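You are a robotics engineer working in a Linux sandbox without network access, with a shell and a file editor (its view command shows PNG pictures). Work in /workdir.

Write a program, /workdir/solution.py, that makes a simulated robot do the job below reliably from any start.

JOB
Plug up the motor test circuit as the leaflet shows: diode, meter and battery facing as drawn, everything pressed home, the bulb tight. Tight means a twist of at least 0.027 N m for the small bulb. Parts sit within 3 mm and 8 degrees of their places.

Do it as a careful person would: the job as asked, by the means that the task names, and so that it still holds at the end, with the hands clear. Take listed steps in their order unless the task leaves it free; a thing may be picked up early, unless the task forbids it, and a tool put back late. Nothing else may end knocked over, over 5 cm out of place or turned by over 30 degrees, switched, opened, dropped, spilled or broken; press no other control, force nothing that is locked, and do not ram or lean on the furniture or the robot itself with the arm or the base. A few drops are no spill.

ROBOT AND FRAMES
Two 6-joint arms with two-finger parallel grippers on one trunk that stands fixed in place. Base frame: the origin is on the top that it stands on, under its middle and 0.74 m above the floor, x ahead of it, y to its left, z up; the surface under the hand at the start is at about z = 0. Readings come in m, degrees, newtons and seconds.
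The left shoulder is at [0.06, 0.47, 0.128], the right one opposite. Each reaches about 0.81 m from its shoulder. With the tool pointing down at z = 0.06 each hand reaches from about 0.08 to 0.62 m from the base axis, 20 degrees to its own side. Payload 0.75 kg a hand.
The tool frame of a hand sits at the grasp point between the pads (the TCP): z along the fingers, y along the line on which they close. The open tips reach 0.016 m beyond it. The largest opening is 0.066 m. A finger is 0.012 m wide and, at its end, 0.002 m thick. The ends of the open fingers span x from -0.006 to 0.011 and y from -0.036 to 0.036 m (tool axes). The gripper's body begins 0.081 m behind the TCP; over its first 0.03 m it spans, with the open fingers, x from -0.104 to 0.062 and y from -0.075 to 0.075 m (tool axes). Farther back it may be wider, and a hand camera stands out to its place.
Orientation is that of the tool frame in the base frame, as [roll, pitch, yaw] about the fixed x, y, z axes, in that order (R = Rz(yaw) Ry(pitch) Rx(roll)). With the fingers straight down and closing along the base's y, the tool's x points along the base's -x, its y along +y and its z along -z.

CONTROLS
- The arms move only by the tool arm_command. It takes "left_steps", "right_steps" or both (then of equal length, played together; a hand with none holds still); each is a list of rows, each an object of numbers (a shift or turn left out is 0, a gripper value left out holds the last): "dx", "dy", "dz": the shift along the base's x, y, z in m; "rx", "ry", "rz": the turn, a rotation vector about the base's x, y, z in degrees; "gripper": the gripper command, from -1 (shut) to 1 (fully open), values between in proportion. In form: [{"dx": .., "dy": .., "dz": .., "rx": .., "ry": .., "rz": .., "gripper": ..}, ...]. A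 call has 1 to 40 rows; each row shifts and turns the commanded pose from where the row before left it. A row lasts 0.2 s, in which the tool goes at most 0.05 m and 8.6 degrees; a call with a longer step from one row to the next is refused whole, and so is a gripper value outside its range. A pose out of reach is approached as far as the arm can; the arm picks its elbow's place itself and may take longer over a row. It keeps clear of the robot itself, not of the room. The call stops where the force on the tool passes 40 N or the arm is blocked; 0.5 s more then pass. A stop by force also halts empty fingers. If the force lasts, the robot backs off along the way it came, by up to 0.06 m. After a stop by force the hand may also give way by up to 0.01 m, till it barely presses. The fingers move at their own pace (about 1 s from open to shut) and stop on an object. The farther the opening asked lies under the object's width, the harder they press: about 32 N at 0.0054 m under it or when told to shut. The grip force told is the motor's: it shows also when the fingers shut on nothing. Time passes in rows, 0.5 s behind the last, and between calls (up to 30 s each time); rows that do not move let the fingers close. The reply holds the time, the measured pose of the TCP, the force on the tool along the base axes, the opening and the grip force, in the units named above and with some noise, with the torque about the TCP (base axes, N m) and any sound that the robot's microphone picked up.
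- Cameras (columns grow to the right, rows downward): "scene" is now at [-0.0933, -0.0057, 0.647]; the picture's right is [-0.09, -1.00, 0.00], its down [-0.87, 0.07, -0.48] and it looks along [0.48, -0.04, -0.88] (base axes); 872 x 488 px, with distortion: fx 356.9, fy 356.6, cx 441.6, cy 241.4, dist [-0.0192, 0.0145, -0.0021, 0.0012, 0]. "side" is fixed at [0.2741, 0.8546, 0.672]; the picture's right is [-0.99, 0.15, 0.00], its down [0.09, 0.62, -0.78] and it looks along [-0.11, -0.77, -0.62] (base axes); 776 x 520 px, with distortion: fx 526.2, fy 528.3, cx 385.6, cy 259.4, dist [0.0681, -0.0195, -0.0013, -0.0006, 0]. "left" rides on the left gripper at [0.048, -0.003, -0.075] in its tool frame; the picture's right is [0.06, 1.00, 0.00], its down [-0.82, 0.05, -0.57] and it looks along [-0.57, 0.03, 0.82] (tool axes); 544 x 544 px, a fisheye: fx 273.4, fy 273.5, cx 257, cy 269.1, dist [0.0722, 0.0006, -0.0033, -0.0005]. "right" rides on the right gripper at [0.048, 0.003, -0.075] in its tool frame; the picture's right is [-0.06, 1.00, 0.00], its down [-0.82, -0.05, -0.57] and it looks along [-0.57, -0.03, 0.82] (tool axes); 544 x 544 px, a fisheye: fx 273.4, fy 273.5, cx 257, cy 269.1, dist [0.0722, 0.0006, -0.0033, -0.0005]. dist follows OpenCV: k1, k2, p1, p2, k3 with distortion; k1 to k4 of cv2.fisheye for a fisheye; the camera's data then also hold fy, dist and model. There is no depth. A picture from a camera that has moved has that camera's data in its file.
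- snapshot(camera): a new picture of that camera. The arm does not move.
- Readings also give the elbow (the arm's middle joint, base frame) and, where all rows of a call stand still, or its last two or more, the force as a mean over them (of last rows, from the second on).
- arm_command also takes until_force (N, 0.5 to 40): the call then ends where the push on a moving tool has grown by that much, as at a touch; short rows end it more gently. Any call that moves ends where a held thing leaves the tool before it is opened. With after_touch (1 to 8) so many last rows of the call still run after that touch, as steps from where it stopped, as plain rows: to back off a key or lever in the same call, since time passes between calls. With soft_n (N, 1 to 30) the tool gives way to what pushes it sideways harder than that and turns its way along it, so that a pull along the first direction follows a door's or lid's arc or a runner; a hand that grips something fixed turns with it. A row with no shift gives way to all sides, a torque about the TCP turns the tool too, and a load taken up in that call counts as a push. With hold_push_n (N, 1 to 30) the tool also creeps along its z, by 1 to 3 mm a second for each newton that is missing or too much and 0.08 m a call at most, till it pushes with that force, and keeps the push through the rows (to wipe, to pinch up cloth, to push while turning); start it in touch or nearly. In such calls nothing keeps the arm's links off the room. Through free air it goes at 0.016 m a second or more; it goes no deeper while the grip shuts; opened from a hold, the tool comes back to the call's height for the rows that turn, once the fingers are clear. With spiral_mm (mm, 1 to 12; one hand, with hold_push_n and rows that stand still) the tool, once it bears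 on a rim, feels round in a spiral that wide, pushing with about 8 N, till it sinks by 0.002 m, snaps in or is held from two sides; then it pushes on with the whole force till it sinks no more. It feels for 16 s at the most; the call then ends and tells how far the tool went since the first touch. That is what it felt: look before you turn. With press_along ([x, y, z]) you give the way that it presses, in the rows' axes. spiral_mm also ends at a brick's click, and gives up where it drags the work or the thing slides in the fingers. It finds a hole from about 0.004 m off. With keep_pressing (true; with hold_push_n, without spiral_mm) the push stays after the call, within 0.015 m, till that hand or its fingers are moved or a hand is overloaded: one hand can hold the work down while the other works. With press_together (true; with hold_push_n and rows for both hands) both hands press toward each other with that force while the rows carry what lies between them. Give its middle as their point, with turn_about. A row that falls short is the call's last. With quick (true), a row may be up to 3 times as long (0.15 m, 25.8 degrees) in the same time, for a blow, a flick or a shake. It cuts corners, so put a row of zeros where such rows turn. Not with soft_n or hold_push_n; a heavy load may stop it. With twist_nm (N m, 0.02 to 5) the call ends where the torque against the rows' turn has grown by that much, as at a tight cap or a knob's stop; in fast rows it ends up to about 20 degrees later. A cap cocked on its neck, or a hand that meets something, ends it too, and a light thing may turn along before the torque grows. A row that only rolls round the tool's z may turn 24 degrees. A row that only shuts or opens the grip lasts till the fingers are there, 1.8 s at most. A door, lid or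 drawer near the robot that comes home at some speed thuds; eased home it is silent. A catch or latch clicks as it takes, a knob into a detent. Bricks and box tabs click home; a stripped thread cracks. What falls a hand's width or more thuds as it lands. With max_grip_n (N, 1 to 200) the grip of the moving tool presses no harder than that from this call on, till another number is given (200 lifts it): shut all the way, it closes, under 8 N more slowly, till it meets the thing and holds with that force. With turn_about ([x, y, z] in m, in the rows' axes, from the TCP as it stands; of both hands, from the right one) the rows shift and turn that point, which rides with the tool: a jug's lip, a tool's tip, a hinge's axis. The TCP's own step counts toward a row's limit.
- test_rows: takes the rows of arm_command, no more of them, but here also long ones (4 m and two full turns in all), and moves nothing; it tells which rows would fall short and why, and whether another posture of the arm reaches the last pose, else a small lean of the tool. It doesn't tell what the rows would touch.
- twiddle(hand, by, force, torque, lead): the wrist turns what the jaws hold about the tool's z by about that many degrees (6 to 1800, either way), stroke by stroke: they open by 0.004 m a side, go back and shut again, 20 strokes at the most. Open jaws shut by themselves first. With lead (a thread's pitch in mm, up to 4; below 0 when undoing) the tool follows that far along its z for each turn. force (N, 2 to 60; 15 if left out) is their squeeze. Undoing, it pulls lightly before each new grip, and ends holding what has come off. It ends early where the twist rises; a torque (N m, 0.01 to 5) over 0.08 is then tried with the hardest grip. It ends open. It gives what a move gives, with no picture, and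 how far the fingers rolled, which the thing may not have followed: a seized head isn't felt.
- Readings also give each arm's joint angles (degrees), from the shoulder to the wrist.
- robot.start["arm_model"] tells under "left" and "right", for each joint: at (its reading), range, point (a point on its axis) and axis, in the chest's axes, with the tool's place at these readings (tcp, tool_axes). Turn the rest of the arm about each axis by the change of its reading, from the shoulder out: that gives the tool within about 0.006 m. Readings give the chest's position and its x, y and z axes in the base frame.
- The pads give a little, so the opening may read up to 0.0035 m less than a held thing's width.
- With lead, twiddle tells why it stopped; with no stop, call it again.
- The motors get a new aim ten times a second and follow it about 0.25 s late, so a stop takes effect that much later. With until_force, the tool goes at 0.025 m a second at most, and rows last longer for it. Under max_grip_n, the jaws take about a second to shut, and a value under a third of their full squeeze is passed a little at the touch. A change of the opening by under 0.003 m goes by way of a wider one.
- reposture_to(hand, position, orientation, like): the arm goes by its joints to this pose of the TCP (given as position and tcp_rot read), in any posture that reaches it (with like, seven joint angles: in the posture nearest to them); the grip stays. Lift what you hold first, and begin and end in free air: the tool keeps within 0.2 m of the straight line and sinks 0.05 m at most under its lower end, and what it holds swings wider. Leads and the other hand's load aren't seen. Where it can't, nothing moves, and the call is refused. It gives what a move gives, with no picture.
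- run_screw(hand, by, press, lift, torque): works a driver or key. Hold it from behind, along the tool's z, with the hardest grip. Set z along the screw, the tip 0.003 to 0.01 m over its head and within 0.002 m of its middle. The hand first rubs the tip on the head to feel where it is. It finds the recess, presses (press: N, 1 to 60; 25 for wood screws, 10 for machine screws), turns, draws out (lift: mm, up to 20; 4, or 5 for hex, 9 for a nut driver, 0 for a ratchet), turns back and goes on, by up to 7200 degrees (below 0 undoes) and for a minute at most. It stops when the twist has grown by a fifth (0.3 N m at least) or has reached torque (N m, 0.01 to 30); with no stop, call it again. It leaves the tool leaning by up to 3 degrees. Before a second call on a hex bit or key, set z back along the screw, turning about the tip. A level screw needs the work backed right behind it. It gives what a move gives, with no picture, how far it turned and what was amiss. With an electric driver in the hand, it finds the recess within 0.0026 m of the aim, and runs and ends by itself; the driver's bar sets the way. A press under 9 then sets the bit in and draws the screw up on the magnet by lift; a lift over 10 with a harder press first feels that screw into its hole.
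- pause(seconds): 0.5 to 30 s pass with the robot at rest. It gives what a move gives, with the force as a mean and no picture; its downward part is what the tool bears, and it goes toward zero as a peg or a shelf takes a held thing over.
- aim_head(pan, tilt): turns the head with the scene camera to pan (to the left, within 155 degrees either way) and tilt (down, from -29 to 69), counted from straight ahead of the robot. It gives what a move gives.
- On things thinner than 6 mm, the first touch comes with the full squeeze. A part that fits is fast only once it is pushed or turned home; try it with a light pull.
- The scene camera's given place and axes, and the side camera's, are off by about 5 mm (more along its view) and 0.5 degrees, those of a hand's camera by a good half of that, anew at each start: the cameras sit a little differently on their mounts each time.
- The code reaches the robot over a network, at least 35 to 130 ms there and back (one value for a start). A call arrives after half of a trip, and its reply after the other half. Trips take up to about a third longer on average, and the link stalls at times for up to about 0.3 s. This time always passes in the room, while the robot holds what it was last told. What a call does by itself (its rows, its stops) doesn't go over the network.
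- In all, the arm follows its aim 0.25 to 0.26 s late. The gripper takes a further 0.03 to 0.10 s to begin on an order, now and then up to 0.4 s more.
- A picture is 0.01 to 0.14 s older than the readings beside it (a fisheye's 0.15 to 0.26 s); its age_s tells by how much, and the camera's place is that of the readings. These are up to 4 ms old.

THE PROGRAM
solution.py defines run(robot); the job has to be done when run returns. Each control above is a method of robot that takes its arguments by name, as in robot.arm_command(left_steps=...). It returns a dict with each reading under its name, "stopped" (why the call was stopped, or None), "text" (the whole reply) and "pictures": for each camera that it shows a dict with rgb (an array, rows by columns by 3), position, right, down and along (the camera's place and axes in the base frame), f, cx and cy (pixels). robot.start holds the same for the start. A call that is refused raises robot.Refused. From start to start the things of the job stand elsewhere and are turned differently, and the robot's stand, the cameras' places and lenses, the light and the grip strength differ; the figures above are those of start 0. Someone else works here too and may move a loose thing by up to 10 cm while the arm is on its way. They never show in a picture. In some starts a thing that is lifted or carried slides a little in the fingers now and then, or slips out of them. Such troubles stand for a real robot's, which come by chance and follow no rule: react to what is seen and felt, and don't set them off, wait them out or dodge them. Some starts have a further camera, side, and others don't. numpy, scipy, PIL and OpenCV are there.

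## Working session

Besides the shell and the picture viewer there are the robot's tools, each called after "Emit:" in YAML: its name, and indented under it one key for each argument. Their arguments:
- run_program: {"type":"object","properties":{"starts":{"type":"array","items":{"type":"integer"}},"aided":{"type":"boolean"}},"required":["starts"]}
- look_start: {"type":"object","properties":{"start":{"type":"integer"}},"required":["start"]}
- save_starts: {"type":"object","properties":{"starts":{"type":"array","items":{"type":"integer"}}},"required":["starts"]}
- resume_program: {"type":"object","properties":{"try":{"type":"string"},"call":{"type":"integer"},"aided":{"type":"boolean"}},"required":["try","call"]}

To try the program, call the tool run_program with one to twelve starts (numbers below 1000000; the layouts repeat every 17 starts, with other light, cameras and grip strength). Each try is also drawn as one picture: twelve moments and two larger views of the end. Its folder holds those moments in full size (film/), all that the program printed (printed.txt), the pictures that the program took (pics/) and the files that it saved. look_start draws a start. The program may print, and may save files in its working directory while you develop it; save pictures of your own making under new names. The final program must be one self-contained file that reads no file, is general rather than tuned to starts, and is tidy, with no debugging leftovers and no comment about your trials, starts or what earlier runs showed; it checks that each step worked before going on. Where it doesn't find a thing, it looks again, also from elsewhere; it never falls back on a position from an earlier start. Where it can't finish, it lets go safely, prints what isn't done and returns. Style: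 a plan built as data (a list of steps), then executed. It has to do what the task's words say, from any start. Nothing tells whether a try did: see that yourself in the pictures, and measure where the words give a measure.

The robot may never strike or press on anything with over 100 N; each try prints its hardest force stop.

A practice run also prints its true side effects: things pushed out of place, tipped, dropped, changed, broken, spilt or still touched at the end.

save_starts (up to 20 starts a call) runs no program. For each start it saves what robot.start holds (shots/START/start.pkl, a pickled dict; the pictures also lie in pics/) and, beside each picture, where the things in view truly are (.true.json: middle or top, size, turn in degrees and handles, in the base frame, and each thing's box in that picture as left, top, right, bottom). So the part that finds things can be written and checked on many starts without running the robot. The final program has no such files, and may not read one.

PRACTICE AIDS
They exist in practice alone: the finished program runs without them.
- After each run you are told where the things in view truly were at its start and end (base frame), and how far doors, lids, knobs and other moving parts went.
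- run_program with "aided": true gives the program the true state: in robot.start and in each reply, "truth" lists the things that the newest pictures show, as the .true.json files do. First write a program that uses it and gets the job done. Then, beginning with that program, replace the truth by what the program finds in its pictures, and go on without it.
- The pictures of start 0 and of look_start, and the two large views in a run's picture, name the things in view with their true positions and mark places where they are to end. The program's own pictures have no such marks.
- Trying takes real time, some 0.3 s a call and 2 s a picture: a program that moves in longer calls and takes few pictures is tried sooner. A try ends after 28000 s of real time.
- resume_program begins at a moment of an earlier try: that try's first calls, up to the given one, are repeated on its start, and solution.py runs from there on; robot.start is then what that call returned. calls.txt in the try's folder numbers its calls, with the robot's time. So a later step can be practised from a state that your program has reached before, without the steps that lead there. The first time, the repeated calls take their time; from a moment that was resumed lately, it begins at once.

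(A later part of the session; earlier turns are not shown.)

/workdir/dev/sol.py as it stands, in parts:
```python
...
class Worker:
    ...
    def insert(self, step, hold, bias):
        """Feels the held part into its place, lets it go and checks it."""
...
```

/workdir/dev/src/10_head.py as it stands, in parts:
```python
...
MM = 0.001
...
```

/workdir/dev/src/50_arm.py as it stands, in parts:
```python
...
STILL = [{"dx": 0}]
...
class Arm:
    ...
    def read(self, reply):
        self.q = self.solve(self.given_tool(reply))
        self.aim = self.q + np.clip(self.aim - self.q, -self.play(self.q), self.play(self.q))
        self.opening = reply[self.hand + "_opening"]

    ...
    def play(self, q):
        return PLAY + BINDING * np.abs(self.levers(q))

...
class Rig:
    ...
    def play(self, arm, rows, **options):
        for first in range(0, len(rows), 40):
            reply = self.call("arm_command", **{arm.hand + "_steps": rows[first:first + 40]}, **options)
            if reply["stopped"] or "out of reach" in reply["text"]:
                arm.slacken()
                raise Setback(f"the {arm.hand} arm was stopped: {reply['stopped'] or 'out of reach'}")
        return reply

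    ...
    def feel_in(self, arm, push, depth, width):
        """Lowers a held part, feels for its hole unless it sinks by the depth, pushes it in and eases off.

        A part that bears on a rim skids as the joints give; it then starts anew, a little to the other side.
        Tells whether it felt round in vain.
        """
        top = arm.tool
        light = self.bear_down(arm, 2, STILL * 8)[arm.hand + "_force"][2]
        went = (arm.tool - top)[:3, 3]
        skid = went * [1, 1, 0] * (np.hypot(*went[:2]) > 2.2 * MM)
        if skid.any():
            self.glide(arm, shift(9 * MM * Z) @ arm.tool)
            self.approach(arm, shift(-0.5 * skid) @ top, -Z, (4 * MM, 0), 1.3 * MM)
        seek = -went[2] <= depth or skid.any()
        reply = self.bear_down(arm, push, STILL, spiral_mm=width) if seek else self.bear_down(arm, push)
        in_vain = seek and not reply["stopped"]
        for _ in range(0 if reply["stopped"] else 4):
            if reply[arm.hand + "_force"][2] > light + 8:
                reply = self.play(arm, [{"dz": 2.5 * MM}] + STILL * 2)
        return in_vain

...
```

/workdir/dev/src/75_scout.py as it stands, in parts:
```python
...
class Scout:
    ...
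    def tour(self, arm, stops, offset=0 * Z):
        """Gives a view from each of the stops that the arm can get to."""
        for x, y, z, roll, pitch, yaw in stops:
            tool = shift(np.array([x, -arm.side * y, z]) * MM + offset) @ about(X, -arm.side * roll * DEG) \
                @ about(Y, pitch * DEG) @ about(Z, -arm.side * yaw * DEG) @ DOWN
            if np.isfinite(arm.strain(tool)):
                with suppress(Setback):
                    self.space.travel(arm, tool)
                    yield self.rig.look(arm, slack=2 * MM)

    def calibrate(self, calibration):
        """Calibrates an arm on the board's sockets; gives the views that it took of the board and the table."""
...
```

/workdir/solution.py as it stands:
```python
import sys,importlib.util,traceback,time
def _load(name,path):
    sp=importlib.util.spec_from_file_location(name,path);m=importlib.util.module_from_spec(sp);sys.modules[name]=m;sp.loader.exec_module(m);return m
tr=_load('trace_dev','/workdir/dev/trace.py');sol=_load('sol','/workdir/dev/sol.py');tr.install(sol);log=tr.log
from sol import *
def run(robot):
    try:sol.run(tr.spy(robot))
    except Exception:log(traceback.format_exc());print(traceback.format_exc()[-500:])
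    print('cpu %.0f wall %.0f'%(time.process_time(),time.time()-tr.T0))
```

```bash
cd /workdir/dev; python3 - <<'E'
def sub(f,a,b):
    s=open(f).read(); assert s.count(a)==1,(f,s.count(a)); open(f,'w').write(s.replace(a,b))
sub('src/50_arm.py','''        for _ in range(0 if reply["stopped"] else 4):
            if reply[arm.hand + "_force"][2] > light + 8:
                reply = self.play(arm, [{"dz": 2.5 * MM}] + STILL * 2)
''','''        with suppress(Setback):
            for _ in range(0 if reply["stopped"] else 4):
                if reply[arm.hand + "_force"][2] > light + 8:
                    reply = self.play(arm, [{"dz": 2.5 * MM}] + STILL * 2)
''')
E
cat build.py; cat src/10_head.py src/90_plan.py src/75_scout.py; for s in 81 86 88; do echo == $s; grep "SETBACK" runs/035_start$s/trace.txt ../runs/035_start$s/trace.txt 2>/dev/null| cut -c1-200; done
```

```text
import glob,sys
src=''.join(open(f).read() for f in sorted(glob.glob('/workdir/dev/src/*.py'))).rstrip()+'\n'
open('/workdir/dev/sol.py','w').write(src)
if len(sys.argv)>1:open('/workdir/solution.py','w').write(src)
"""Plugs up the motor test circuit in the order of its leaflet.

The arms are first calibrated against the sockets of the board.  Each part is then found by
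its colour, measured by fitting its model to pictures of the hand cameras, picked up, passed
from hand to hand until it is held the right way up, set in its place and pressed home.
Poses are 4 x 4 matrices in the bench frame: the table top under the middle of the board,
x ahead, y to the left, z up.  Lengths are in metres, those of the models in millimetres.
"""
import copy
import itertools
from contextlib import contextmanager, suppress
from dataclasses import dataclass, field, replace
from functools import cache, cached_property

import cv2
import numpy as np
from scipy.ndimage import gaussian_filter
from scipy.optimize import least_squares
from scipy.spatial import ConvexHull
from scipy.spatial.transform import Rotation

MM = 0.001
DEG = np.pi / 180
HANDS = ("left", "right")
X, Y, Z = np.eye(3)
inverse = np.linalg.inv


class Setback(Exception):
    """Something did not go as meant; the step can be begun again."""


# ---------------------------------------------------------------- poses

def turn(vector):
    return cv2.Rodrigues(np.asarray(vector, float))[0]


def turn_vector(rotation):
    return Rotation.from_matrix(rotation[:3, :3]).as_rotvec()


def pose(rotation=np.eye(3), place=(0, 0, 0)):
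    matrix = np.eye(4)
    matrix[:3, :3], matrix[:3, 3] = rotation, place
    return matrix


def shift(places):
    matrices = np.zeros(np.shape(places)[:-1] + (4, 4)) + np.eye(4)
    matrices[..., :3, 3] = places
    return matrices


def apply(matrices, points):
    origins = matrices[..., None, :3, 3] if matrices.ndim > 2 else matrices[:3, 3]
    return points @ np.swapaxes(matrices[..., :3, :3], -1, -2) + origins


def about(axis, angles):
    """The poses turned by each of the angles about the x, y or z axis."""
    matrices = np.zeros(np.shape(angles) + (4, 4)) + np.eye(4)
    i, j = (np.argmax(axis) + 1) % 3, (np.argmax(axis) + 2) % 3
    matrices[..., i, i] = matrices[..., j, j] = np.cos(angles)
    matrices[..., j, i], matrices[..., i, j] = np.sin(angles), -np.sin(angles)
    return matrices


def products(*choices):
    """All products of one pose out of each of the choices, in their order."""
    poses = np.eye(4)[None]
    for choice in choices:
        poses = (poses[:, None] @ np.reshape(choice, (1, -1, 4, 4))).reshape(-1, 4, 4)
    return poses


def unit(vectors):
    return vectors / np.maximum(np.linalg.norm(vectors, axis=-1, keepdims=True), 1e-12)


def axes_from(z, y):
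    """The rotation with this z axis, and its y axis as near to the given one as can be."""
    z = unit(np.asarray(z, float))
    y = unit(y - z * (y @ z))
    return np.array([np.cross(y, z), y, z]).T


def nudge(vector):
    """The pose of a shift (first three numbers) and a turn (last three)."""
    return pose(turn(vector[3:]), vector[:3])


def as_vector(matrix):
    return np.r_[matrix[:3, 3], turn_vector(matrix)]


def angle(a, b):
    return np.arccos(np.clip((np.sum(a[..., :3, :3] * b[..., :3, :3], (-2, -1)) - 1) / 2, -1, 1))


def distance(a, b):
    return np.linalg.norm(a[..., :3, 3] - b[..., :3, 3], axis=-1)


def between(a, b, share):
    rotation = turn(share * turn_vector(b[:3, :3] @ a[:3, :3].T)) @ a[:3, :3]
    return pose(rotation, a[:3, 3] + share * (b[:3, 3] - a[:3, 3]))


def sphere(count):
    """Directions spread evenly all round."""
    z = 1 - (2 * np.arange(count) + 1) / count
    around = np.arange(count) * np.pi * (3 - np.sqrt(5))
    return np.c_[np.sqrt(1 - z * z) * np.cos(around), np.sqrt(1 - z * z) * np.sin(around), z]


def lattice(*axes):
    return np.stack(np.meshgrid(*axes, indexing="ij"), -1).reshape(-1, len(axes))


# ---------------------------------------------------------------- the plan

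ATTEMPTS = 12


@dataclass(eq=False)
class Step:
    """An action on a part over a socket; rows run from far to near and columns from left to right.

    The part ends at the level above the board, facing as given, a stroke below its first touch.
    The push is in newtons, the seek for its hole in millimetres and the twist in newton metres.
    """
    action: object
    kind: Kind
    row: int
    column: int
    facing: float = -90 * DEG
    level: float = 0.0
    stroke: float = 13.8 * MM
    push: float = 22
    seek: float = 3
    twist: float = 0.0

    @property
    def seats(self):
        """All the poses in which the part is in its place."""
        count = 12 if self.level else self.kind.symmetry
        return shift(SOCKETS[self.row, self.column] + self.level * Z) @ about(Z, self.facing + np.arange(count) * 2 * np.pi / count)


SET_IN, SCREW_TIGHT, PRESS_HOME = Worker.set_in, Worker.screw_tight, Worker.press_home
PLAN = [
    Step(SET_IN, LINK, 0, 3),
    Step(SET_IN, LINK, 1, 0),
    Step(SET_IN, LINK, 1, 3),
    Step(SET_IN, LINK, 2, 2),
    Step(SET_IN, DIODE, 0, 2, facing=90 * DEG),
    Step(SET_IN, RESISTOR, 1, 2),
    Step(SET_IN, METER, 0, 0),
    Step(SET_IN, HOLDER, 1, 1),
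    Step(SET_IN, BULB, 1, 1, level=30 * MM, stroke=5.5 * MM, push=5),
    Step(SCREW_TIGHT, BULB, 1, 1, level=26 * MM, twist=0.06),
    Step(PRESS_HOME, HOLDER, 1, 1),
    Step(SET_IN, CONTROL, 2, 3),
    Step(SET_IN, FUSE, 2, 1),
    Step(SET_IN, KNOB, 2, 3, level=21 * MM, stroke=11 * MM, seek=2),
    Step(SET_IN, MOTOR, 0, 1),
    Step(SET_IN, PROPELLER, 0, 1, level=58 * MM, stroke=8 * MM, push=15, seek=2),
    Step(SET_IN, BATTERY, 2, 0),
]


def run(robot):
    rig, worker, to_do = Rig(robot), None, list(PLAN)
    try:
        scout = Scout(rig)
        worker = Worker(rig, scout)
        for kind in KINDS:
            scout.follow_leads(kind, sum(step.kind is kind and step.action is SET_IN for step in PLAN), scout.survey, 2)
        while to_do:
            worker.carry_out(to_do[0])
            to_do.pop(0)
    except Setback as setback:
        print(f"Giving up: {setback}. Not done: {', '.join(step.kind.name for step in to_do)}.")
    try:
        for arm in rig.arms if worker else ():
            worker.lay_down(arm)
            worker.space.park(arm)
    except Setback as setback:
        print(f"The hands could not be taken clear: {setback}.")
# ---------------------------------------------------------------- looking about

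# For the left hand: the tool's place in mm, and its turns about x, y and z in degrees.
BOARD_VIEWS = [(20, 80, 160, 0, 0, 0), (-20, 70, 130, 0, 0, -80), (0, 50, 130, 0, 0, -150),
               (-30, 40, 150, -50, 0, -90), (-20, 110, 140, 10, -25, -30), (30, 110, 140, 0, 25, 0)]
TABLE_VIEWS = [(80, 250, 170, 0, 0, 0), (80, 400, 170, 0, 0, 0), (-80, 360, 170, 0, 0, 0),
               (-100, 180, 170, 0, 0, 0), (-150, 110, 170, 0, 15, -60)]
HEAD_AIMS = [(0, 62), (20, 55), (-20, 55), (0, 45)]


def believable(fit, doubt=0):
    return fit.score > 30 + min(doubt, 0) and fit.merit > 225 + doubt


def tally_near(spots, point):
    return min(sum(np.linalg.norm(point - spot) < 15 * MM for spot in spots), 3)


def squared_up(kind, place):
    """The same pose, but for a round part with its x axis level, and for the propeller with its blades' top side up."""
    if kind is PROPELLER and place[2, 2] < 0:
        return place @ shift(7.5 * MM * Z) @ about(X, np.pi)
    return place if kind.symmetry else place @ about(Z, np.arctan2(-place[2, 0], place[2, 1]))


class Scout:
    """Calibrates the arms on the board, finds the loose parts and measures how they lie.

    Duds are the spots at which it made out no part; letdowns those at which a part was gone when the hand came.
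    """

    def __init__(self, rig):
        self.rig, self.survey = rig, None
        self.duds, self.letdowns = [], []
        for arm in rig.arms:
            rig.follow(arm, [arm.joints_for(parking(arm))])
        benches = (find_board(self.head_view(*aim)) for aim in HEAD_AIMS)
        bench = next((bench for bench in benches if bench is not None), None)
        if bench is None:
            raise Setback("the board is not to be seen")
        self.stand = inverse(bench)
        self.space = Space(rig, self.stand)
        calibrations = [Calibration(arm, self.stand) for arm in rig.arms]
        self.survey = Survey([view for c in calibrations for view in self.calibrate(c)] + [self.overview()])

    def head_view(self, pan, tilt):
        """A view from the head, with the camera's pose in the robot's base frame."""
        self.rig.call("aim_head", pan=pan, tilt=tilt)
        picture = self.rig.robot.snapshot(camera="scene")["pictures"]["scene"]
        return View(picture, given_camera(picture), [200] * 3, slack=8 * MM)

    def overview(self):
        view = self.head_view(*HEAD_AIMS[0])
        view.camera, view.blockers = self.stand @ view.camera, [arm.solid(arm.q) for arm in self.rig.arms]
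        view.white = np.float32(np.median(board_white(view), 0))
        return view

    def tour(self, arm, stops, offset=0 * Z):
        """Gives a view from each of the stops that the arm can get to."""
        for x, y, z, roll, pitch, yaw in stops:
            tool = shift(np.array([x, -arm.side * y, z]) * MM + offset) @ about(X, -arm.side * roll * DEG) \
                @ about(Y, pitch * DEG) @ about(Z, -arm.side * yaw * DEG) @ DOWN
            if np.isfinite(arm.strain(tool)):
                with suppress(Setback):
                    self.space.travel(arm, tool)
                    yield self.rig.look(arm, slack=2 * MM)

    def calibrate(self, calibration):
        """Calibrates an arm on the board's sockets; gives the views that it took of the board and the table."""
        arm, views = calibration.arm, []
        for view in self.tour(arm, BOARD_VIEWS):
            view, points, pixels = registered(roughly_registered(view), (8 * MM, 4 * MM, 1.5 * MM), 30 * WOBBLE)
            if len(points) >= 6:
                calibration.add(arm.q, view, points, pixels)
                views.append(view)
        if len(views) < 3:
            raise Setback(f"the {arm.hand} camera does not make out the board")
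        arm.white = np.median(np.vstack([board_white(view) for view in views]), 0)
        for view in views:
            view.white = np.float32(arm.white)
        calibration.add(None, placed(views[0], arm.eye), *spot_fingertips(arm, views))
        for view in self.tour(arm, TABLE_VIEWS):
            view, points, pixels = registered(view, (5 * MM, 1.5 * MM), 6 * WOBBLE)
            if len(points) >= 4:
                calibration.add(arm.q, view, points, pixels)
            views.append(view)
        self.space.park(arm)
        return views

    def look_round(self, offset):
        """Surveys the whole table anew, from stops that are shifted by the offset."""
        views = []
        for arm in self.rig.arms:
            self.rig.spread(arm, WIDEST)
            views += self.tour(arm, BOARD_VIEWS[:1] + TABLE_VIEWS, offset)
            self.space.park(arm)
        self.survey = Survey(views + [self.overview()])

    def close_views(self, point):
        """Two close views of a point, by the arm that is best placed for it."""
        (cost, tools), arm = min(((self.space.viewpoints(arm, point), arm) for arm in self.rig.arms), key=lambda o: o[0][0])
        if not np.isfinite(cost):
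            raise Setback("no camera can be brought near")
        self.rig.spread(arm, WIDEST)
        views = []
        for tool in tools:
            self.space.travel(arm, tool)
            views.append(self.rig.look(arm))
        return views

    def inspect(self, kind, point, views, lenience=0):
        """Notes the part of this kind, or of its colour, that the views show near the point; on the board it shows less."""
        for view in views:
            view.blockers.append(self.space.ground().beside(point))
        fits = [(search_lying(k, views, point, self.space.ground()), k) for k in KINDS if k.colour == kind.colour]
        fit, kind = max(fits, key=lambda found: found[0].score)
        part = Part(kind, squared_up(kind, fit.place), views)
        lenience += 50 * (FIXTURE.gaps(part.core * [1, 1, 0] + (BOARD_TOP - MM) * Z) < 0)
        if believable(fit, 15 * tally_near(self.letdowns, part.core) - lenience) and self.space.taken().gaps(part.core) > 0:
            self.space.loose.append(part)
        else:
            self.duds.append(point)

    def follow_leads(self, kind, count, survey, most, lenience=0):
        """Inspects the likeliest spots of a survey until so many loose parts of the kind are known."""
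        leads = survey.leads(kind, self.space.taken()) if len(self.space.lying(kind)) < count else []
        leads.sort(key=lambda lead: 25 * tally_near(self.duds + self.letdowns, lead[0]) - lead[1])
        for point, _ in leads[:count + most]:
            if len(self.space.lying(kind)) < count and self.space.taken().gaps(point) > 4 * MM:
                try:
                    self.inspect(kind, point, self.close_views(point), lenience)
                except Setback:
                    self.duds.append(point)

    def find(self, kind, count, last_seen):
        """Sees to it that so many loose parts of the kind are known: looks where one was last seen, then all round."""
        if len(self.space.lying(kind)) < count and last_seen is not None:
            point = last_seen * [1, 1, 0] + (max(floors_near(self.space.ground(), last_seen)) + 12 * MM) * Z
            with suppress(Setback):
                views = self.close_views(point)
                self.inspect(kind, point, views)
                self.follow_leads(kind, count, Survey(views), 0)
        for offset, lenience in (([0, 0, 0], 10), ([-0.04, 0.03, -0.02], 25), ([0.02, -0.05, 0.02], 40)):
            if len(self.space.lying(kind)) < count:
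                self.look_round(np.array(offset))
                self.follow_leads(kind, count, self.survey, 3, lenience)


== 81
../runs/035_start81/trace.txt:228 407.1 SETBACK there was no good way to its place from where it lay
../runs/035_start81/trace.txt:240 435.8 SETBACK there was no good way to its place from where it lay
../runs/035_start81/trace.txt:252 465.1 SETBACK there was no good way to its place from where it lay
../runs/035_start81/trace.txt:264 494.7 SETBACK there was no good way to its place from where it lay
== 86
../runs/035_start86/trace.txt:180 330.9 SETBACK the fingers missed it
== 88
../runs/035_start88/trace.txt:774 1341.8 SETBACK it did not go in
../runs/035_start88/trace.txt:783 1368.2 SETBACK it did not go in
```

```bash
cd /workdir/dev; python3 build.py x; cp -r src src_old11; cp ../solution.py final_v2.py; python3 -c "
import ast,sys
src=open('/workdir/solution.py').read(); ast.parse(src); print(len(src.splitlines()), 'open(' in src, 'truth' in src, max(map(len,src.splitlines())))
sys.path.insert(0,'/workdir'); import solution; print(len(solution.PLAN))"; rm -rf /workdir/__pycache__; df -h /workdir | tail -1; free -m
```

```text
2414 False False 133
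17
/dev/vda        252G   25G   57G  31% /
               total        used        free      shared  buff/cache   available
Mem:            3984         455        2728          13        1096        3529
Swap:              0           0           0
```

Emit:
run_program:
  starts: [91,92,93,94,95,96,97,98,99,100,101,102]
  aided: false

```text
start 91: the program ran to its end; ended at 1074 s after 627 calls; force stops 0; side effects: none; picture: runs/036_start91/film.png
truly, at the start (base frame, m): link plug middle [0.143, 0.241, 0.018], turned 66.0 degrees; current meter middle [0.209, 0.402, 0.019], turned 19.0 degrees; bulb holder middle [0.448, 0.356, 0.022], turned -151.0 degrees; link plug middle [0.46, 0.133, 0.019], turned -62.0 degrees; fuse plug middle [0.424, 0.419, 0.01], turned -156.0 degrees; battery plug middle [0.362, 0.277, 0.029], turned -167.0 degrees; diode plug middle [0.436, -0.337, 0.032], turned -144.0 degrees; link plug middle [0.198, -0.354, 0.019], turned -28.0 degrees; resistor plug middle [0.274, -0.182, 0.022], turned 27.0 degrees; motor plug middle [0.399, -0.313, 0.028], turned -6.0 degrees; link plug middle [0.267, -0.362, 0.019], turned -175.0 degrees; speed control middle [0.089, -0.139, 0.018], turned -40.0 degrees; small bulb middle [0.209, -0.051, 0.026], turned 41.0 degrees; control knob middle [0.126, 0.189, 0.008], turned 54.0 degrees; test propeller middle [0.224, -0.27, 0.027], turned -90.0 degrees; motor test board middle [0.34, 0.0, 0.024], turned -90.0 degrees
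truly, at the end (base frame, m): link plug middle [0.341, 0.107, 0.04], turned 90.0 degrees; current meter middle [0.397, 0.107, 0.041], turned -90.0 degrees; bulb holder middle [0.341, 0.035, 0.042], turned 90.0 degrees; link plug middle [0.397, -0.109, 0.04], turned 90.0 degrees; fuse plug middle [0.285, 0.035, 0.04], turned 90.0 degrees; battery plug middle [0.285, 0.107, 0.044], turned -90.0 degrees; diode plug middle [0.397, -0.037, 0.04], turned -90.0 degrees; link plug middle [0.285, -0.037, 0.04], turned 90.0 degrees; resistor plug middle [0.341, -0.037, 0.04], turned 90.0 degrees; motor plug middle [0.397, 0.037, 0.063], turned -90.0 degrees; link plug middle [0.341, -0.109, 0.04], turned 90.0 degrees; speed control middle [0.285, -0.109, 0.046], turned -90.0 degrees; small bulb middle [0.341, 0.035, 0.066], turned -134.0 degrees; control knob middle [0.285, -0.11, 0.065], turned -124.0 degrees; test propeller middle [0.397, 0.033, 0.1], turned 112.0 degrees; green club t-shirt middle [0.619, 0.41, 0.035], its own corners (two of the hem, then the upper outer ends) [[0.538, 0.415, 0.002], [0.614, 0.433, 0.001], [0.635, 0.312, 0.001], [0.558, 0.483, 0.003]], the middle of its top edge [0.711, 0.358, 0.002], 17% lying open

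start 92: the program ran to its end; ended at 1182 s after 678 calls; force stops 0; side effects: none; picture: runs/036_start92/film.png
truly, at the start (base frame, m): link plug middle [0.422, 0.275, 0.019], turned 115.0 degrees; current meter middle [0.164, 0.369, 0.019], turned -142.0 degrees; bulb holder middle [0.476, 0.294, 0.022], turned -16.0 degrees; link plug middle [0.19, 0.03, 0.019], turned 128.0 degrees; fuse plug middle [0.326, 0.283, 0.022], turned 54.0 degrees; battery plug middle [0.255, 0.235, 0.029], turned 79.0 degrees; diode plug middle [0.202, -0.15, 0.022], turned -9.0 degrees; link plug middle [0.368, -0.324, 0.032], turned 30.0 degrees; resistor plug middle [0.084, -0.218, 0.01], turned 107.0 degrees; motor plug middle [0.534, -0.267, 0.016], turned -54.0 degrees; link plug middle [0.139, -0.326, 0.018], turned -32.0 degrees; speed control middle [0.353, -0.374, 0.023], turned 10.0 degrees; small bulb middle [0.252, 0.401, 0.007], turned 4.0 degrees; control knob middle [0.126, 0.273, 0.008], turned -88.0 degrees; test propeller middle [0.224, -0.27, 0.027], turned -90.0 degrees; motor test board middle [0.34, 0.0, 0.024], turned -90.0 degrees
truly, at the end (base frame, m): link plug middle [0.285, -0.036, 0.04], turned -90.0 degrees; current meter middle [0.397, 0.108, 0.041], turned -90.0 degrees; bulb holder middle [0.341, 0.035, 0.042], turned -90.0 degrees; link plug middle [0.341, 0.107, 0.04], turned -90.0 degrees; fuse plug middle [0.285, 0.035, 0.04], turned 90.0 degrees; battery plug middle [0.285, 0.107, 0.044], turned -90.0 degrees; diode plug middle [0.397, -0.037, 0.04], turned -90.0 degrees; link plug middle [0.397, -0.108, 0.04], turned 90.0 degrees; resistor plug middle [0.341, -0.036, 0.04], turned -90.0 degrees; motor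 plug middle [0.397, 0.036, 0.063], turned 90.0 degrees; link plug middle [0.341, -0.108, 0.04], turned 90.0 degrees; speed control middle [0.285, -0.108, 0.045], turned 90.0 degrees; small bulb middle [0.341, 0.035, 0.066], turned 119.0 degrees; control knob middle [0.285, -0.108, 0.065], turned 113.0 degrees; test propeller middle [0.397, 0.031, 0.1], turned 112.0 degrees; blue club t-shirt middle [0.62, -0.412, 0.037], its own corners (two of the hem, then the upper outer ends) [[0.632, -0.48, 0.002], [0.602, -0.435, 0.002], [0.61, -0.302, 0.001], [0.683, -0.426, 0.005]], the middle of its top edge [0.627, -0.375, 0.056], 17% lying open
meter: it is not where it was

start 93: the program ran to its end; ended at 1208 s after 717 calls; force stops 0; side effects: none; picture: runs/036_start93/film.png
truly, at the start (base frame, m): link plug middle [0.117, 0.182, 0.013], turned 179.0 degrees; current meter middle [0.224, 0.337, 0.019], turned 21.0 degrees; bulb holder middle [0.326, 0.338, 0.012], turned -179.0 degrees; link plug middle [0.15, 0.237, 0.019], turned 12.0 degrees; fuse plug middle [0.277, 0.282, 0.022], turned -17.0 degrees; battery plug middle [0.347, 0.184, 0.029], turned 97.0 degrees; diode plug middle [0.329, -0.48, 0.01], turned -145.0 degrees; link plug middle [0.26, -0.23, 0.019], turned -24.0 degrees; resistor plug middle [0.163, -0.204, 0.022], turned 16.0 degrees; motor plug middle [0.106, -0.215, 0.016], turned -23.0 degrees; link plug middle [0.352, -0.232, 0.019], turned -54.0 degrees; speed control middle [0.348, -0.284, 0.027], turned 137.0 degrees; small bulb middle [0.152, -0.041, 0.026], turned -157.0 degrees; control knob middle [0.281, 0.358, 0.008], turned -60.0 degrees; test propeller middle [0.174, -0.32, 0.027], turned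 -90.0 degrees; motor test board middle [0.29, -0.05, 0.024], turned -90.0 degrees
truly, at the end (base frame, m): link plug middle [0.291, 0.057, 0.04], turned -90.0 degrees; current meter middle [0.347, 0.057, 0.041], turned -90.0 degrees; bulb holder middle [0.291, -0.015, 0.042], turned -90.0 degrees; link plug middle [0.235, -0.087, 0.04], turned 90.0 degrees; fuse plug middle [0.235, -0.015, 0.04], turned -90.0 degrees; battery plug middle [0.235, 0.057, 0.044], turned -90.0 degrees; diode plug middle [0.347, -0.087, 0.04], turned -90.0 degrees; link plug middle [0.291, -0.16, 0.041], turned -90.0 degrees; resistor plug middle [0.291, -0.087, 0.04], turned -90.0 degrees; motor plug middle [0.347, -0.015, 0.062], turned -90.0 degrees; link plug middle [0.347, -0.159, 0.04], turned -90.0 degrees; speed control middle [0.235, -0.16, 0.046], turned 90.0 degrees; small bulb middle [0.291, -0.015, 0.066], turned -31.0 degrees; control knob middle [0.235, -0.16, 0.065], turned 9.0 degrees; test propeller middle [0.35, -0.02, 0.1], turned 142.0 degrees; blue club t-shirt middle [0.57, -0.462, 0.037], its own corners (two of the hem, then the upper outer ends) [[0.582, -0.53, 0.002], [0.552, -0.485, 0.002], [0.56, -0.352, 0.001], [0.633, -0.476, 0.005]], the middle of its top edge [0.577, -0.425, 0.056], 17% lying open

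start 94: the program ran to its end; ended at 1223 s after 731 calls; force stops 0; side effects: none; picture: runs/036_start94/film.png
truly, at the start (base frame, m): link plug middle [0.14, 0.162, 0.007], turned -67.0 degrees; current meter middle [0.387, 0.385, 0.019], turned 134.0 degrees; bulb holder middle [0.385, 0.185, 0.022], turned 106.0 degrees; link plug middle [0.472, 0.24, 0.019], turned -52.0 degrees; fuse plug middle [0.246, 0.392, 0.01], turned -8.0 degrees; battery plug middle [0.227, 0.326, 0.027], turned -91.0 degrees; diode plug middle [0.483, -0.207, 0.022], turned 129.0 degrees; link plug middle [0.401, -0.348, 0.019], turned -110.0 degrees; resistor plug middle [0.472, 0.03, 0.022], turned -128.0 degrees; motor plug middle [0.246, -0.342, 0.029], turned 96.0 degrees; link plug middle [0.494, -0.313, 0.013], turned -20.0 degrees; speed control middle [0.321, -0.415, 0.023], turned 30.0 degrees; small bulb middle [0.166, 0.347, 0.014], turned -102.0 degrees; control knob middle [0.184, 0.4, 0.008], turned 119.0 degrees; test propeller middle [0.224, -0.27, 0.027], turned -90.0 degrees; motor test board middle [0.34, 0.0, 0.024], turned -90.0 degrees
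truly, at the end (base frame, m): link plug middle [0.285, -0.035, 0.04], turned 90.0 degrees; current meter middle [0.397, 0.108, 0.041], turned -90.0 degrees; bulb holder middle [0.341, 0.036, 0.042], turned -90.0 degrees; link plug middle [0.341, 0.109, 0.04], turned 90.0 degrees; fuse plug middle [0.285, 0.037, 0.04], turned -90.0 degrees; battery plug middle [0.285, 0.109, 0.044], turned -90.0 degrees; diode plug middle [0.397, -0.036, 0.04], turned -90.0 degrees; link plug middle [0.341, -0.108, 0.04], turned -90.0 degrees; resistor plug middle [0.341, -0.035, 0.04], turned -90.0 degrees; motor plug middle [0.397, 0.036, 0.063], turned -90.0 degrees; link plug middle [0.397, -0.107, 0.04], turned 90.0 degrees; speed control middle [0.285, -0.108, 0.046], turned -90.0 degrees; small bulb middle [0.341, 0.036, 0.066], turned 144.0 degrees; control knob middle [0.285, -0.109, 0.066], turned -127.0 degrees; test propeller middle [0.397, 0.031, 0.1], turned 111.0 degrees; green club t-shirt middle [0.619, 0.41, 0.035], its own corners (two of the hem, then the upper outer ends) [[0.538, 0.415, 0.002], [0.614, 0.433, 0.001], [0.635, 0.312, 0.001], [0.558, 0.483, 0.003]], the middle of its top edge [0.711, 0.358, 0.002], 17% lying open
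battery: it is not where it was

start 95: the program ran to its end; ended at 1177 s after 685 calls; force stops 0; side effects: none; picture: runs/036_start95/film.png
truly, at the start (base frame, m): link plug middle [0.414, 0.346, 0.007], turned 84.0 degrees; current meter middle [0.276, 0.362, 0.017], turned 180.0 degrees; bulb holder middle [0.134, 0.267, 0.022], turned 112.0 degrees; link plug middle [0.203, 0.305, 0.019], turned 67.0 degrees; fuse plug middle [0.159, -0.081, 0.022], turned 76.0 degrees; battery plug middle [0.346, 0.161, 0.028], turned -105.0 degrees; diode plug middle [0.449, -0.16, 0.016], turned -1.0 degrees; link plug middle [0.104, -0.245, 0.018], turned -80.0 degrees; resistor plug middle [0.278, -0.345, 0.022], turned 74.0 degrees; motor plug middle [0.283, -0.491, 0.017], turned -96.0 degrees; link plug middle [0.146, -0.248, 0.019], turned -113.0 degrees; speed control middle [0.418, -0.33, 0.035], turned -139.0 degrees; small bulb middle [0.302, 0.439, 0.007], turned -4.0 degrees; control knob middle [0.23, 0.223, 0.02], turned -169.0 degrees; test propeller middle [0.174, -0.32, 0.027], turned -90.0 degrees; motor test board middle [0.29, -0.05, 0.024], turned -90.0 degrees
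truly, at the end (base frame, m): link plug middle [0.234, -0.086, 0.04], turned 90.0 degrees; current meter middle [0.347, 0.058, 0.041], turned -90.0 degrees; bulb holder middle [0.29, -0.014, 0.042], turned 90.0 degrees; link plug middle [0.291, 0.058, 0.04], turned -90.0 degrees; fuse plug middle [0.234, -0.014, 0.04], turned 90.0 degrees; battery plug middle [0.235, 0.058, 0.044], turned -90.0 degrees; diode plug middle [0.346, -0.086, 0.04], turned -90.0 degrees; link plug middle [0.29, -0.158, 0.04], turned 90.0 degrees; resistor plug middle [0.29, -0.086, 0.04], turned 90.0 degrees; motor plug middle [0.347, -0.014, 0.062], turned -90.0 degrees; link plug middle [0.346, -0.158, 0.04], turned 90.0 degrees; speed control middle [0.234, -0.158, 0.045], turned -90.0 degrees; small bulb middle [0.29, -0.014, 0.066], turned 115.0 degrees; control knob middle [0.234, -0.158, 0.065], turned -137.0 degrees; test propeller middle [0.346, -0.019, 0.099], turned 111.0 degrees; blue club t-shirt middle [0.57, -0.462, 0.037], its own corners (two of the hem, then the upper outer ends) [[0.583, -0.529, 0.002], [0.552, -0.485, 0.002], [0.561, -0.352, 0.001], [0.634, -0.476, 0.005]], the middle of its top edge [0.577, -0.425, 0.056], 17% lying open

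start 96: the program ran to its end; ended at 1297 s after 720 calls; force stops 0; side effects: none; picture: runs/036_start96/film.png
truly, at the start (base frame, m): link plug middle [0.127, 0.161, 0.007], turned -38.0 degrees; current meter middle [0.375, 0.408, 0.019], turned -78.0 degrees; bulb holder middle [0.407, 0.195, 0.022], turned -143.0 degrees; link plug middle [0.475, 0.367, 0.019], turned -101.0 degrees; fuse plug middle [0.155, 0.3, 0.01], turned 151.0 degrees; battery plug middle [0.167, 0.133, 0.021], turned 7.0 degrees; diode plug middle [0.274, -0.421, 0.01], turned -137.0 degrees; link plug middle [0.321, -0.291, 0.019], turned -166.0 degrees; resistor plug middle [0.217, -0.407, 0.018], turned 165.0 degrees; motor plug middle [0.454, -0.327, 0.038], turned -108.0 degrees; link plug middle [0.409, -0.181, 0.019], turned 68.0 degrees; speed control middle [0.131, -0.224, 0.023], turned -172.0 degrees; small bulb middle [0.211, 0.07, 0.026], turned -121.0 degrees; control knob middle [0.223, 0.415, 0.008], turned 134.0 degrees; test propeller middle [0.224, -0.27, 0.027], turned -90.0 degrees; motor test board middle [0.34, 0.0, 0.024], turned -90.0 degrees
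truly, at the end (base frame, m): link plug middle [0.341, 0.108, 0.04], turned -90.0 degrees; current meter middle [0.397, 0.108, 0.041], turned -90.0 degrees; bulb holder middle [0.341, 0.036, 0.042], turned -90.0 degrees; link plug middle [0.285, -0.036, 0.04], turned -90.0 degrees; fuse plug middle [0.285, 0.036, 0.04], turned 90.0 degrees; battery plug middle [0.285, 0.107, 0.044], turned -90.0 degrees; diode plug middle [0.397, -0.036, 0.04], turned -90.0 degrees; link plug middle [0.341, -0.108, 0.04], turned 90.0 degrees; resistor plug middle [0.341, -0.036, 0.04], turned -90.0 degrees; motor plug middle [0.397, 0.037, 0.063], turned 90.0 degrees; link plug middle [0.397, -0.108, 0.041], turned -90.0 degrees; speed control middle [0.285, -0.108, 0.045], turned 90.0 degrees; small bulb middle [0.341, 0.036, 0.066], turned 32.0 degrees; control knob middle [0.285, -0.108, 0.065], turned -125.0 degrees; test propeller middle [0.397, 0.034, 0.1], turned 111.0 degrees; green club t-shirt middle [0.619, 0.41, 0.035], its own corners (two of the hem, then the upper outer ends) [[0.538, 0.415, 0.002], [0.614, 0.433, 0.001], [0.635, 0.312, 0.001], [0.558, 0.483, 0.003]], the middle of its top edge [0.71, 0.358, 0.002], 17% lying open
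bulb: it is not where it was
bulb: there was no good way to its place from where it lay

start 97: the program ran to its end; ended at 1213 s after 692 calls; force stops 0; side effects: none; picture: runs/036_start97/film.png
truly, at the start (base frame, m): link plug middle [0.187, -0.008, 0.019], turned 30.0 degrees; current meter middle [0.352, 0.397, 0.019], turned 146.0 degrees; bulb holder middle [0.473, 0.352, 0.022], turned -155.0 degrees; link plug middle [0.409, 0.199, 0.019], turned -110.0 degrees; fuse plug middle [0.155, 0.214, 0.01], turned 87.0 degrees; battery plug middle [0.292, 0.421, 0.015], turned 132.0 degrees; diode plug middle [0.432, -0.394, 0.01], turned 18.0 degrees; link plug middle [0.146, -0.162, 0.018], turned 66.0 degrees; resistor plug middle [0.309, -0.436, 0.01], turned -46.0 degrees; motor plug middle [0.442, -0.281, 0.028], turned 70.0 degrees; link plug middle [0.152, -0.315, 0.007], turned -124.0 degrees; speed control middle [0.468, -0.025, 0.035], turned -121.0 degrees; small bulb middle [0.297, 0.282, 0.026], turned -164.0 degrees; control knob middle [0.424, 0.394, 0.008], turned 60.0 degrees; test propeller middle [0.224, -0.27, 0.027], turned -90.0 degrees; motor test board middle [0.34, 0.0, 0.024], turned -90.0 degrees
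truly, at the end (base frame, m): link plug middle [0.397, -0.107, 0.04], turned -90.0 degrees; current meter middle [0.397, 0.108, 0.041], turned -90.0 degrees; bulb holder middle [0.341, 0.036, 0.042], turned 90.0 degrees; link plug middle [0.341, 0.108, 0.04], turned -90.0 degrees; fuse plug middle [0.285, 0.037, 0.04], turned -90.0 degrees; battery plug middle [0.285, 0.109, 0.044], turned -90.0 degrees; diode plug middle [0.397, -0.036, 0.04], turned -90.0 degrees; link plug middle [0.341, -0.107, 0.04], turned -90.0 degrees; resistor plug middle [0.341, -0.036, 0.04], turned -90.0 degrees; motor plug middle [0.397, 0.037, 0.063], turned -90.0 degrees; link plug middle [0.285, -0.036, 0.04], turned -90.0 degrees; speed control middle [0.285, -0.108, 0.046], turned -90.0 degrees; small bulb middle [0.341, 0.036, 0.066], turned -40.0 degrees; control knob middle [0.285, -0.108, 0.066], turned 20.0 degrees; test propeller middle [0.397, 0.033, 0.1], turned 111.0 degrees; green club t-shirt middle [0.619, 0.41, 0.035], its own corners (two of the hem, then the upper outer ends) [[0.538, 0.415, 0.002], [0.614, 0.433, 0.001], [0.635, 0.312, 0.001], [0.558, 0.483, 0.003]], the middle of its top edge [0.71, 0.358, 0.002], 17% lying open

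start 98: the program ran to its end; ended at 1336 s after 756 calls; force stops 1, the hardest at 41 N; side effects: none; picture: runs/036_start98/film.png
truly, at the start (base frame, m): link plug middle [0.213, 0.105, 0.019], turned 179.0 degrees; current meter middle [0.514, 0.259, 0.019], turned -159.0 degrees; bulb holder middle [0.123, 0.205, 0.01], turned 107.0 degrees; link plug middle [0.167, 0.383, 0.013], turned -3.0 degrees; fuse plug middle [0.452, 0.361, 0.03], turned 153.0 degrees; battery plug middle [0.221, 0.274, 0.027], turned 2.0 degrees; diode plug middle [0.221, 0.052, 0.03], turned -94.0 degrees; link plug middle [0.301, -0.402, 0.018], turned 175.0 degrees; resistor plug middle [0.189, -0.412, 0.01], turned -42.0 degrees; motor plug middle [0.55, -0.306, 0.016], turned 112.0 degrees; link plug middle [0.24, -0.329, 0.019], turned -52.0 degrees; speed control middle [0.203, -0.118, 0.035], turned 92.0 degrees; small bulb middle [0.336, 0.25, 0.026], turned 111.0 degrees; control knob middle [0.292, 0.382, 0.011], turned 179.0 degrees; test propeller middle [0.224, -0.27, 0.027], turned -90.0 degrees; motor test board middle [0.34, 0.0, 0.024], turned -90.0 degrees
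truly, at the end (base frame, m): link plug middle [0.341, 0.108, 0.04], turned -90.0 degrees; current meter middle [0.397, 0.108, 0.041], turned -90.0 degrees; bulb holder middle [0.341, 0.036, 0.042], turned -90.0 degrees; link plug middle [0.285, -0.035, 0.04], turned -90.0 degrees; fuse plug middle [0.285, 0.036, 0.04], turned 90.0 degrees; battery plug middle [0.285, 0.109, 0.044], turned -90.0 degrees; diode plug middle [0.397, -0.036, 0.04], turned -90.0 degrees; link plug middle [0.341, -0.107, 0.04], turned -90.0 degrees; resistor plug middle [0.341, -0.036, 0.04], turned -90.0 degrees; motor plug middle [0.397, 0.037, 0.063], turned 90.0 degrees; link plug middle [0.397, -0.108, 0.04], turned -90.0 degrees; speed control middle [0.285, -0.108, 0.045], turned -90.0 degrees; small bulb middle [0.341, 0.036, 0.066], turned -108.0 degrees; control knob middle [0.285, -0.108, 0.065], turned 76.0 degrees; test propeller middle [0.397, 0.033, 0.1], turned 111.0 degrees; blue club t-shirt middle [0.62, -0.412, 0.037], its own corners (two of the hem, then the upper outer ends) [[0.632, -0.48, 0.002], [0.602, -0.435, 0.002], [0.61, -0.302, 0.001], [0.683, -0.426, 0.005]], the middle of its top edge [0.627, -0.375, 0.056], 17% lying open
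link: there was no good way to its place from where it lay
bulb: the left hand is held up
bulb: the left hand is held up
bulb: there was no good way to its place from where it lay
bulb: the left hand is held up
bulb: the left hand is held up
bulb: it did not go in
battery: it is not where it was
battery: there was no good way to its place from where it lay
battery: there was no good way to its place from where it lay

start 99: the program ran to its end; ended at 1120 s after 645 calls; force stops 0; side effects: none; picture: runs/036_start99/film.png
truly, at the start (base frame, m): link plug middle [0.402, 0.301, 0.019], turned -20.0 degrees; current meter middle [0.448, 0.363, 0.031], turned -173.0 degrees; bulb holder middle [0.463, 0.285, 0.022], turned 6.0 degrees; link plug middle [0.262, 0.18, 0.019], turned 95.0 degrees; fuse plug middle [0.255, 0.259, 0.022], turned -89.0 degrees; battery plug middle [0.496, 0.226, 0.015], turned 98.0 degrees; diode plug middle [0.177, -0.39, 0.018], turned 55.0 degrees; link plug middle [0.504, 0.0, 0.018], turned -92.0 degrees; resistor plug middle [0.401, -0.276, 0.022], turned -41.0 degrees; motor plug middle [0.114, -0.107, 0.017], turned -31.0 degrees; link plug middle [0.265, -0.39, 0.018], turned 146.0 degrees; speed control middle [0.321, -0.338, 0.029], turned -91.0 degrees; small bulb middle [0.313, 0.411, 0.014], turned -177.0 degrees; control knob middle [0.147, 0.308, 0.008], turned 137.0 degrees; test propeller middle [0.224, -0.27, 0.027], turned -90.0 degrees; blue club t-shirt middle [0.62, -0.412, 0.037], its own corners (two of the hem, then the upper outer ends) [[0.632, -0.48, 0.002], [0.602, -0.435, 0.002], [0.61, -0.302, 0.001], [0.683, -0.426, 0.005]], the middle of its top edge [0.627, -0.375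, 0.056], 17% lying open
truly, at the end (base frame, m): link plug middle [0.284, -0.035, 0.04], turned 90.0 degrees; current meter middle [0.396, 0.108, 0.041], turned -90.0 degrees; bulb holder middle [0.34, 0.036, 0.042], turned -90.0 degrees; link plug middle [0.34, 0.109, 0.04], turned -90.0 degrees; fuse plug middle [0.284, 0.037, 0.04], turned 90.0 degrees; battery plug middle [0.284, 0.109, 0.044], turned -90.0 degrees; diode plug middle [0.396, -0.036, 0.04], turned -90.0 degrees; link plug middle [0.396, -0.107, 0.04], turned -90.0 degrees; resistor plug middle [0.34, -0.036, 0.04], turned 90.0 degrees; motor plug middle [0.396, 0.036, 0.063], turned -90.0 degrees; link plug middle [0.34, -0.107, 0.04], turned -90.0 degrees; speed control middle [0.284, -0.108, 0.046], turned 90.0 degrees; small bulb middle [0.34, 0.036, 0.066], turned -50.0 degrees; control knob middle [0.284, -0.109, 0.065], turned -87.0 degrees; test propeller middle [0.396, 0.031, 0.1], turned 111.0 degrees; blue club t-shirt middle [0.62, -0.412, 0.037], its own corners (two of the hem, then the upper outer ends) [[0.632, -0.48, 0.002], [0.602, -0.435, 0.002], [0.61, -0.302, 0.001], [0.683, -0.426, 0.005]], the middle of its top edge [0.627, -0.375, 0.056], 17% lying open

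start 100: the program ran to its end; ended at 1287 s after 733 calls; force stops 0; side effects: none; picture: runs/036_start100/film.png
truly, at the start (base frame, m): link plug middle [0.354, 0.197, 0.019], turned 25.0 degrees; current meter middle [0.319, 0.413, 0.019], turned 59.0 degrees; bulb holder middle [0.118, 0.298, 0.022], turned 60.0 degrees; link plug middle [0.374, 0.337, 0.019], turned 115.0 degrees; fuse plug middle [0.016, 0.207, 0.01], turned -9.0 degrees; battery plug middle [0.029, 0.096, 0.022], turned -90.0 degrees; diode plug middle [0.003, -0.267, 0.01], turned -120.0 degrees; link plug middle [0.369, 0.05, 0.019], turned 88.0 degrees; resistor plug middle [0.223, -0.32, 0.022], turned -107.0 degrees; motor plug middle [0.283, -0.459, 0.016], turned 169.0 degrees; link plug middle [0.236, -0.403, 0.018], turned 103.0 degrees; speed control middle [0.267, -0.323, 0.037], turned 45.0 degrees; small bulb middle [0.368, 0.395, 0.014], turned 161.0 degrees; control knob middle [0.315, 0.267, 0.02], turned -148.0 degrees; test propeller middle [0.124, -0.27, 0.027], turned -90.0 degrees; circuit leaflet middle [0.51, -0.003, 0.133], turned -90.0 degrees
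truly, at the end (base frame, m): link plug middle [0.24, 0.108, 0.04], turned 90.0 degrees; current meter middle [0.296, 0.107, 0.041], turned -90.0 degrees; bulb holder middle [0.241, 0.035, 0.042], turned 90.0 degrees; link plug middle [0.185, -0.037, 0.04], turned 90.0 degrees; fuse plug middle [0.185, 0.035, 0.04], turned 90.0 degrees; battery plug middle [0.184, 0.107, 0.044], turned -90.0 degrees; diode plug middle [0.297, -0.037, 0.04], turned -90.0 degrees; link plug middle [0.297, -0.108, 0.04], turned 90.0 degrees; resistor plug middle [0.241, -0.037, 0.04], turned -90.0 degrees; motor plug middle [0.297, 0.035, 0.062], turned -90.0 degrees; link plug middle [0.241, -0.109, 0.04], turned -90.0 degrees; speed control middle [0.185, -0.109, 0.046], turned 90.0 degrees; small bulb middle [0.241, 0.035, 0.066], turned -35.0 degrees; control knob middle [0.185, -0.11, 0.065], turned -128.0 degrees; test propeller middle [0.294, 0.031, 0.099], turned 81.0 degrees; blue club t-shirt middle [0.52, -0.412, 0.037], its own corners (two of the hem, then the upper outer ends) [[0.532, -0.48, 0.002], [0.502, -0.435, 0.002], [0.511, -0.302, 0.001], [0.584, -0.426, 0.005]], the middle of its top edge [0.527, -0.375, 0.056], 17% lying open
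link: it did not go in
link: it did not go in
link: it did not go in
link: it did not go in

start 101: the program ran to its end; ended at 1222 s after 697 calls; force stops 0; side effects: none; picture: runs/036_start101/film.png
truly, at the start (base frame, m): link plug middle [0.155, 0.352, 0.007], turned -98.0 degrees; current meter middle [0.494, 0.262, 0.019], turned 102.0 degrees; bulb holder middle [0.394, 0.19, 0.022], turned 90.0 degrees; link plug middle [0.244, 0.365, 0.019], turned 119.0 degrees; fuse plug middle [0.323, 0.285, 0.022], turned 69.0 degrees; battery plug middle [0.165, 0.305, 0.021], turned -168.0 degrees; diode plug middle [0.222, -0.427, 0.01], turned -171.0 degrees; link plug middle [0.16, -0.202, 0.018], turned -90.0 degrees; resistor plug middle [0.293, -0.177, 0.022], turned 10.0 degrees; motor plug middle [0.1, -0.283, 0.016], turned 47.0 degrees; link plug middle [0.364, -0.369, 0.019], turned -132.0 degrees; speed control middle [0.449, -0.386, 0.023], turned 66.0 degrees; small bulb middle [0.195, -0.109, 0.026], turned -165.0 degrees; control knob middle [0.347, 0.398, 0.008], turned -143.0 degrees; test propeller middle [0.224, -0.27, 0.027], turned -90.0 degrees; motor test board middle [0.34, 0.0, 0.024], turned -90.0 degrees
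truly, at the end (base frame, m): link plug middle [0.285, -0.037, 0.04], turned -90.0 degrees; current meter middle [0.397, 0.107, 0.041], turned -90.0 degrees; bulb holder middle [0.341, 0.035, 0.042], turned -90.0 degrees; link plug middle [0.341, 0.107, 0.04], turned 90.0 degrees; fuse plug middle [0.285, 0.036, 0.04], turned -90.0 degrees; battery plug middle [0.285, 0.107, 0.044], turned -90.0 degrees; diode plug middle [0.397, -0.037, 0.04], turned -90.0 degrees; link plug middle [0.397, -0.108, 0.04], turned -90.0 degrees; resistor plug middle [0.341, -0.037, 0.04], turned 90.0 degrees; motor plug middle [0.397, 0.036, 0.063], turned 90.0 degrees; link plug middle [0.341, -0.109, 0.04], turned -90.0 degrees; speed control middle [0.285, -0.109, 0.045], turned -90.0 degrees; small bulb middle [0.341, 0.035, 0.066], turned -114.0 degrees; control knob middle [0.285, -0.108, 0.065], turned -62.0 degrees; test propeller middle [0.397, 0.033, 0.1], turned 112.0 degrees; green club t-shirt middle [0.619, 0.41, 0.035], its own corners (two of the hem, then the upper outer ends) [[0.538, 0.415, 0.002], [0.614, 0.433, 0.001], [0.635, 0.312, 0.001], [0.558, 0.483, 0.003]], the middle of its top edge [0.711, 0.358, 0.002], 17% lying open
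link: the left arm was stopped: out of reach
link: there was no good way to its place from where it lay

start 102: the program ran to its end; ended at 1263 s after 723 calls; force stops 0; side effects: none; picture: runs/036_start102/film.png
truly, at the start (base frame, m): link plug middle [0.12, 0.292, 0.007], turned -149.0 degrees; current meter middle [0.223, 0.389, 0.015], turned 9.0 degrees; bulb holder middle [0.441, 0.416, 0.01], turned -153.0 degrees; link plug middle [0.426, 0.18, 0.019], turned -147.0 degrees; fuse plug middle [0.164, 0.273, 0.018], turned 84.0 degrees; battery plug middle [0.379, 0.271, 0.029], turned -12.0 degrees; diode plug middle [0.465, -0.458, 0.018], turned 93.0 degrees; link plug middle [0.189, -0.125, 0.019], turned 131.0 degrees; resistor plug middle [0.152, -0.266, 0.01], turned -154.0 degrees; motor plug middle [0.394, -0.251, 0.028], turned 22.0 degrees; link plug middle [0.205, -0.353, 0.019], turned -14.0 degrees; speed control middle [0.512, -0.376, 0.015], turned -127.0 degrees; small bulb middle [0.219, -0.01, 0.026], turned -97.0 degrees; control knob middle [0.131, 0.142, 0.008], turned -17.0 degrees; test propeller middle [0.224, -0.27, 0.027], turned -90.0 degrees; motor test board middle [0.34, 0.0, 0.024], turned -90.0 degrees
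truly, at the end (base frame, m): link plug middle [0.285, -0.035, 0.04], turned -90.0 degrees; current meter middle [0.397, 0.108, 0.041], turned -90.0 degrees; bulb holder middle [0.341, 0.036, 0.042], turned 90.0 degrees; link plug middle [0.341, 0.109, 0.04], turned -90.0 degrees; fuse plug middle [0.285, 0.037, 0.04], turned -90.0 degrees; battery plug middle [0.285, 0.109, 0.044], turned -90.0 degrees; diode plug middle [0.397, -0.036, 0.04], turned -90.0 degrees; link plug middle [0.397, -0.108, 0.04], turned 90.0 degrees; resistor plug middle [0.341, -0.036, 0.04], turned 90.0 degrees; motor plug middle [0.397, 0.037, 0.062], turned -90.0 degrees; link plug middle [0.341, -0.108, 0.04], turned 90.0 degrees; speed control middle [0.285, -0.108, 0.045], turned 90.0 degrees; small bulb middle [0.341, 0.036, 0.066], turned 98.0 degrees; control knob middle [0.285, -0.107, 0.065], turned 24.0 degrees; test propeller middle [0.397, 0.033, 0.1], turned 112.0 degrees; green club t-shirt middle [0.619, 0.41, 0.035], its own corners (two of the hem, then the upper outer ends) [[0.538, 0.415, 0.002], [0.614, 0.433, 0.001], [0.635, 0.312, 0.001], [0.558, 0.483, 0.003]], the middle of its top edge [0.711, 0.358, 0.002], 17% lying open
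meter: the right hand is held up
bulb holder: it is not where it was
battery: it is not where it was
```

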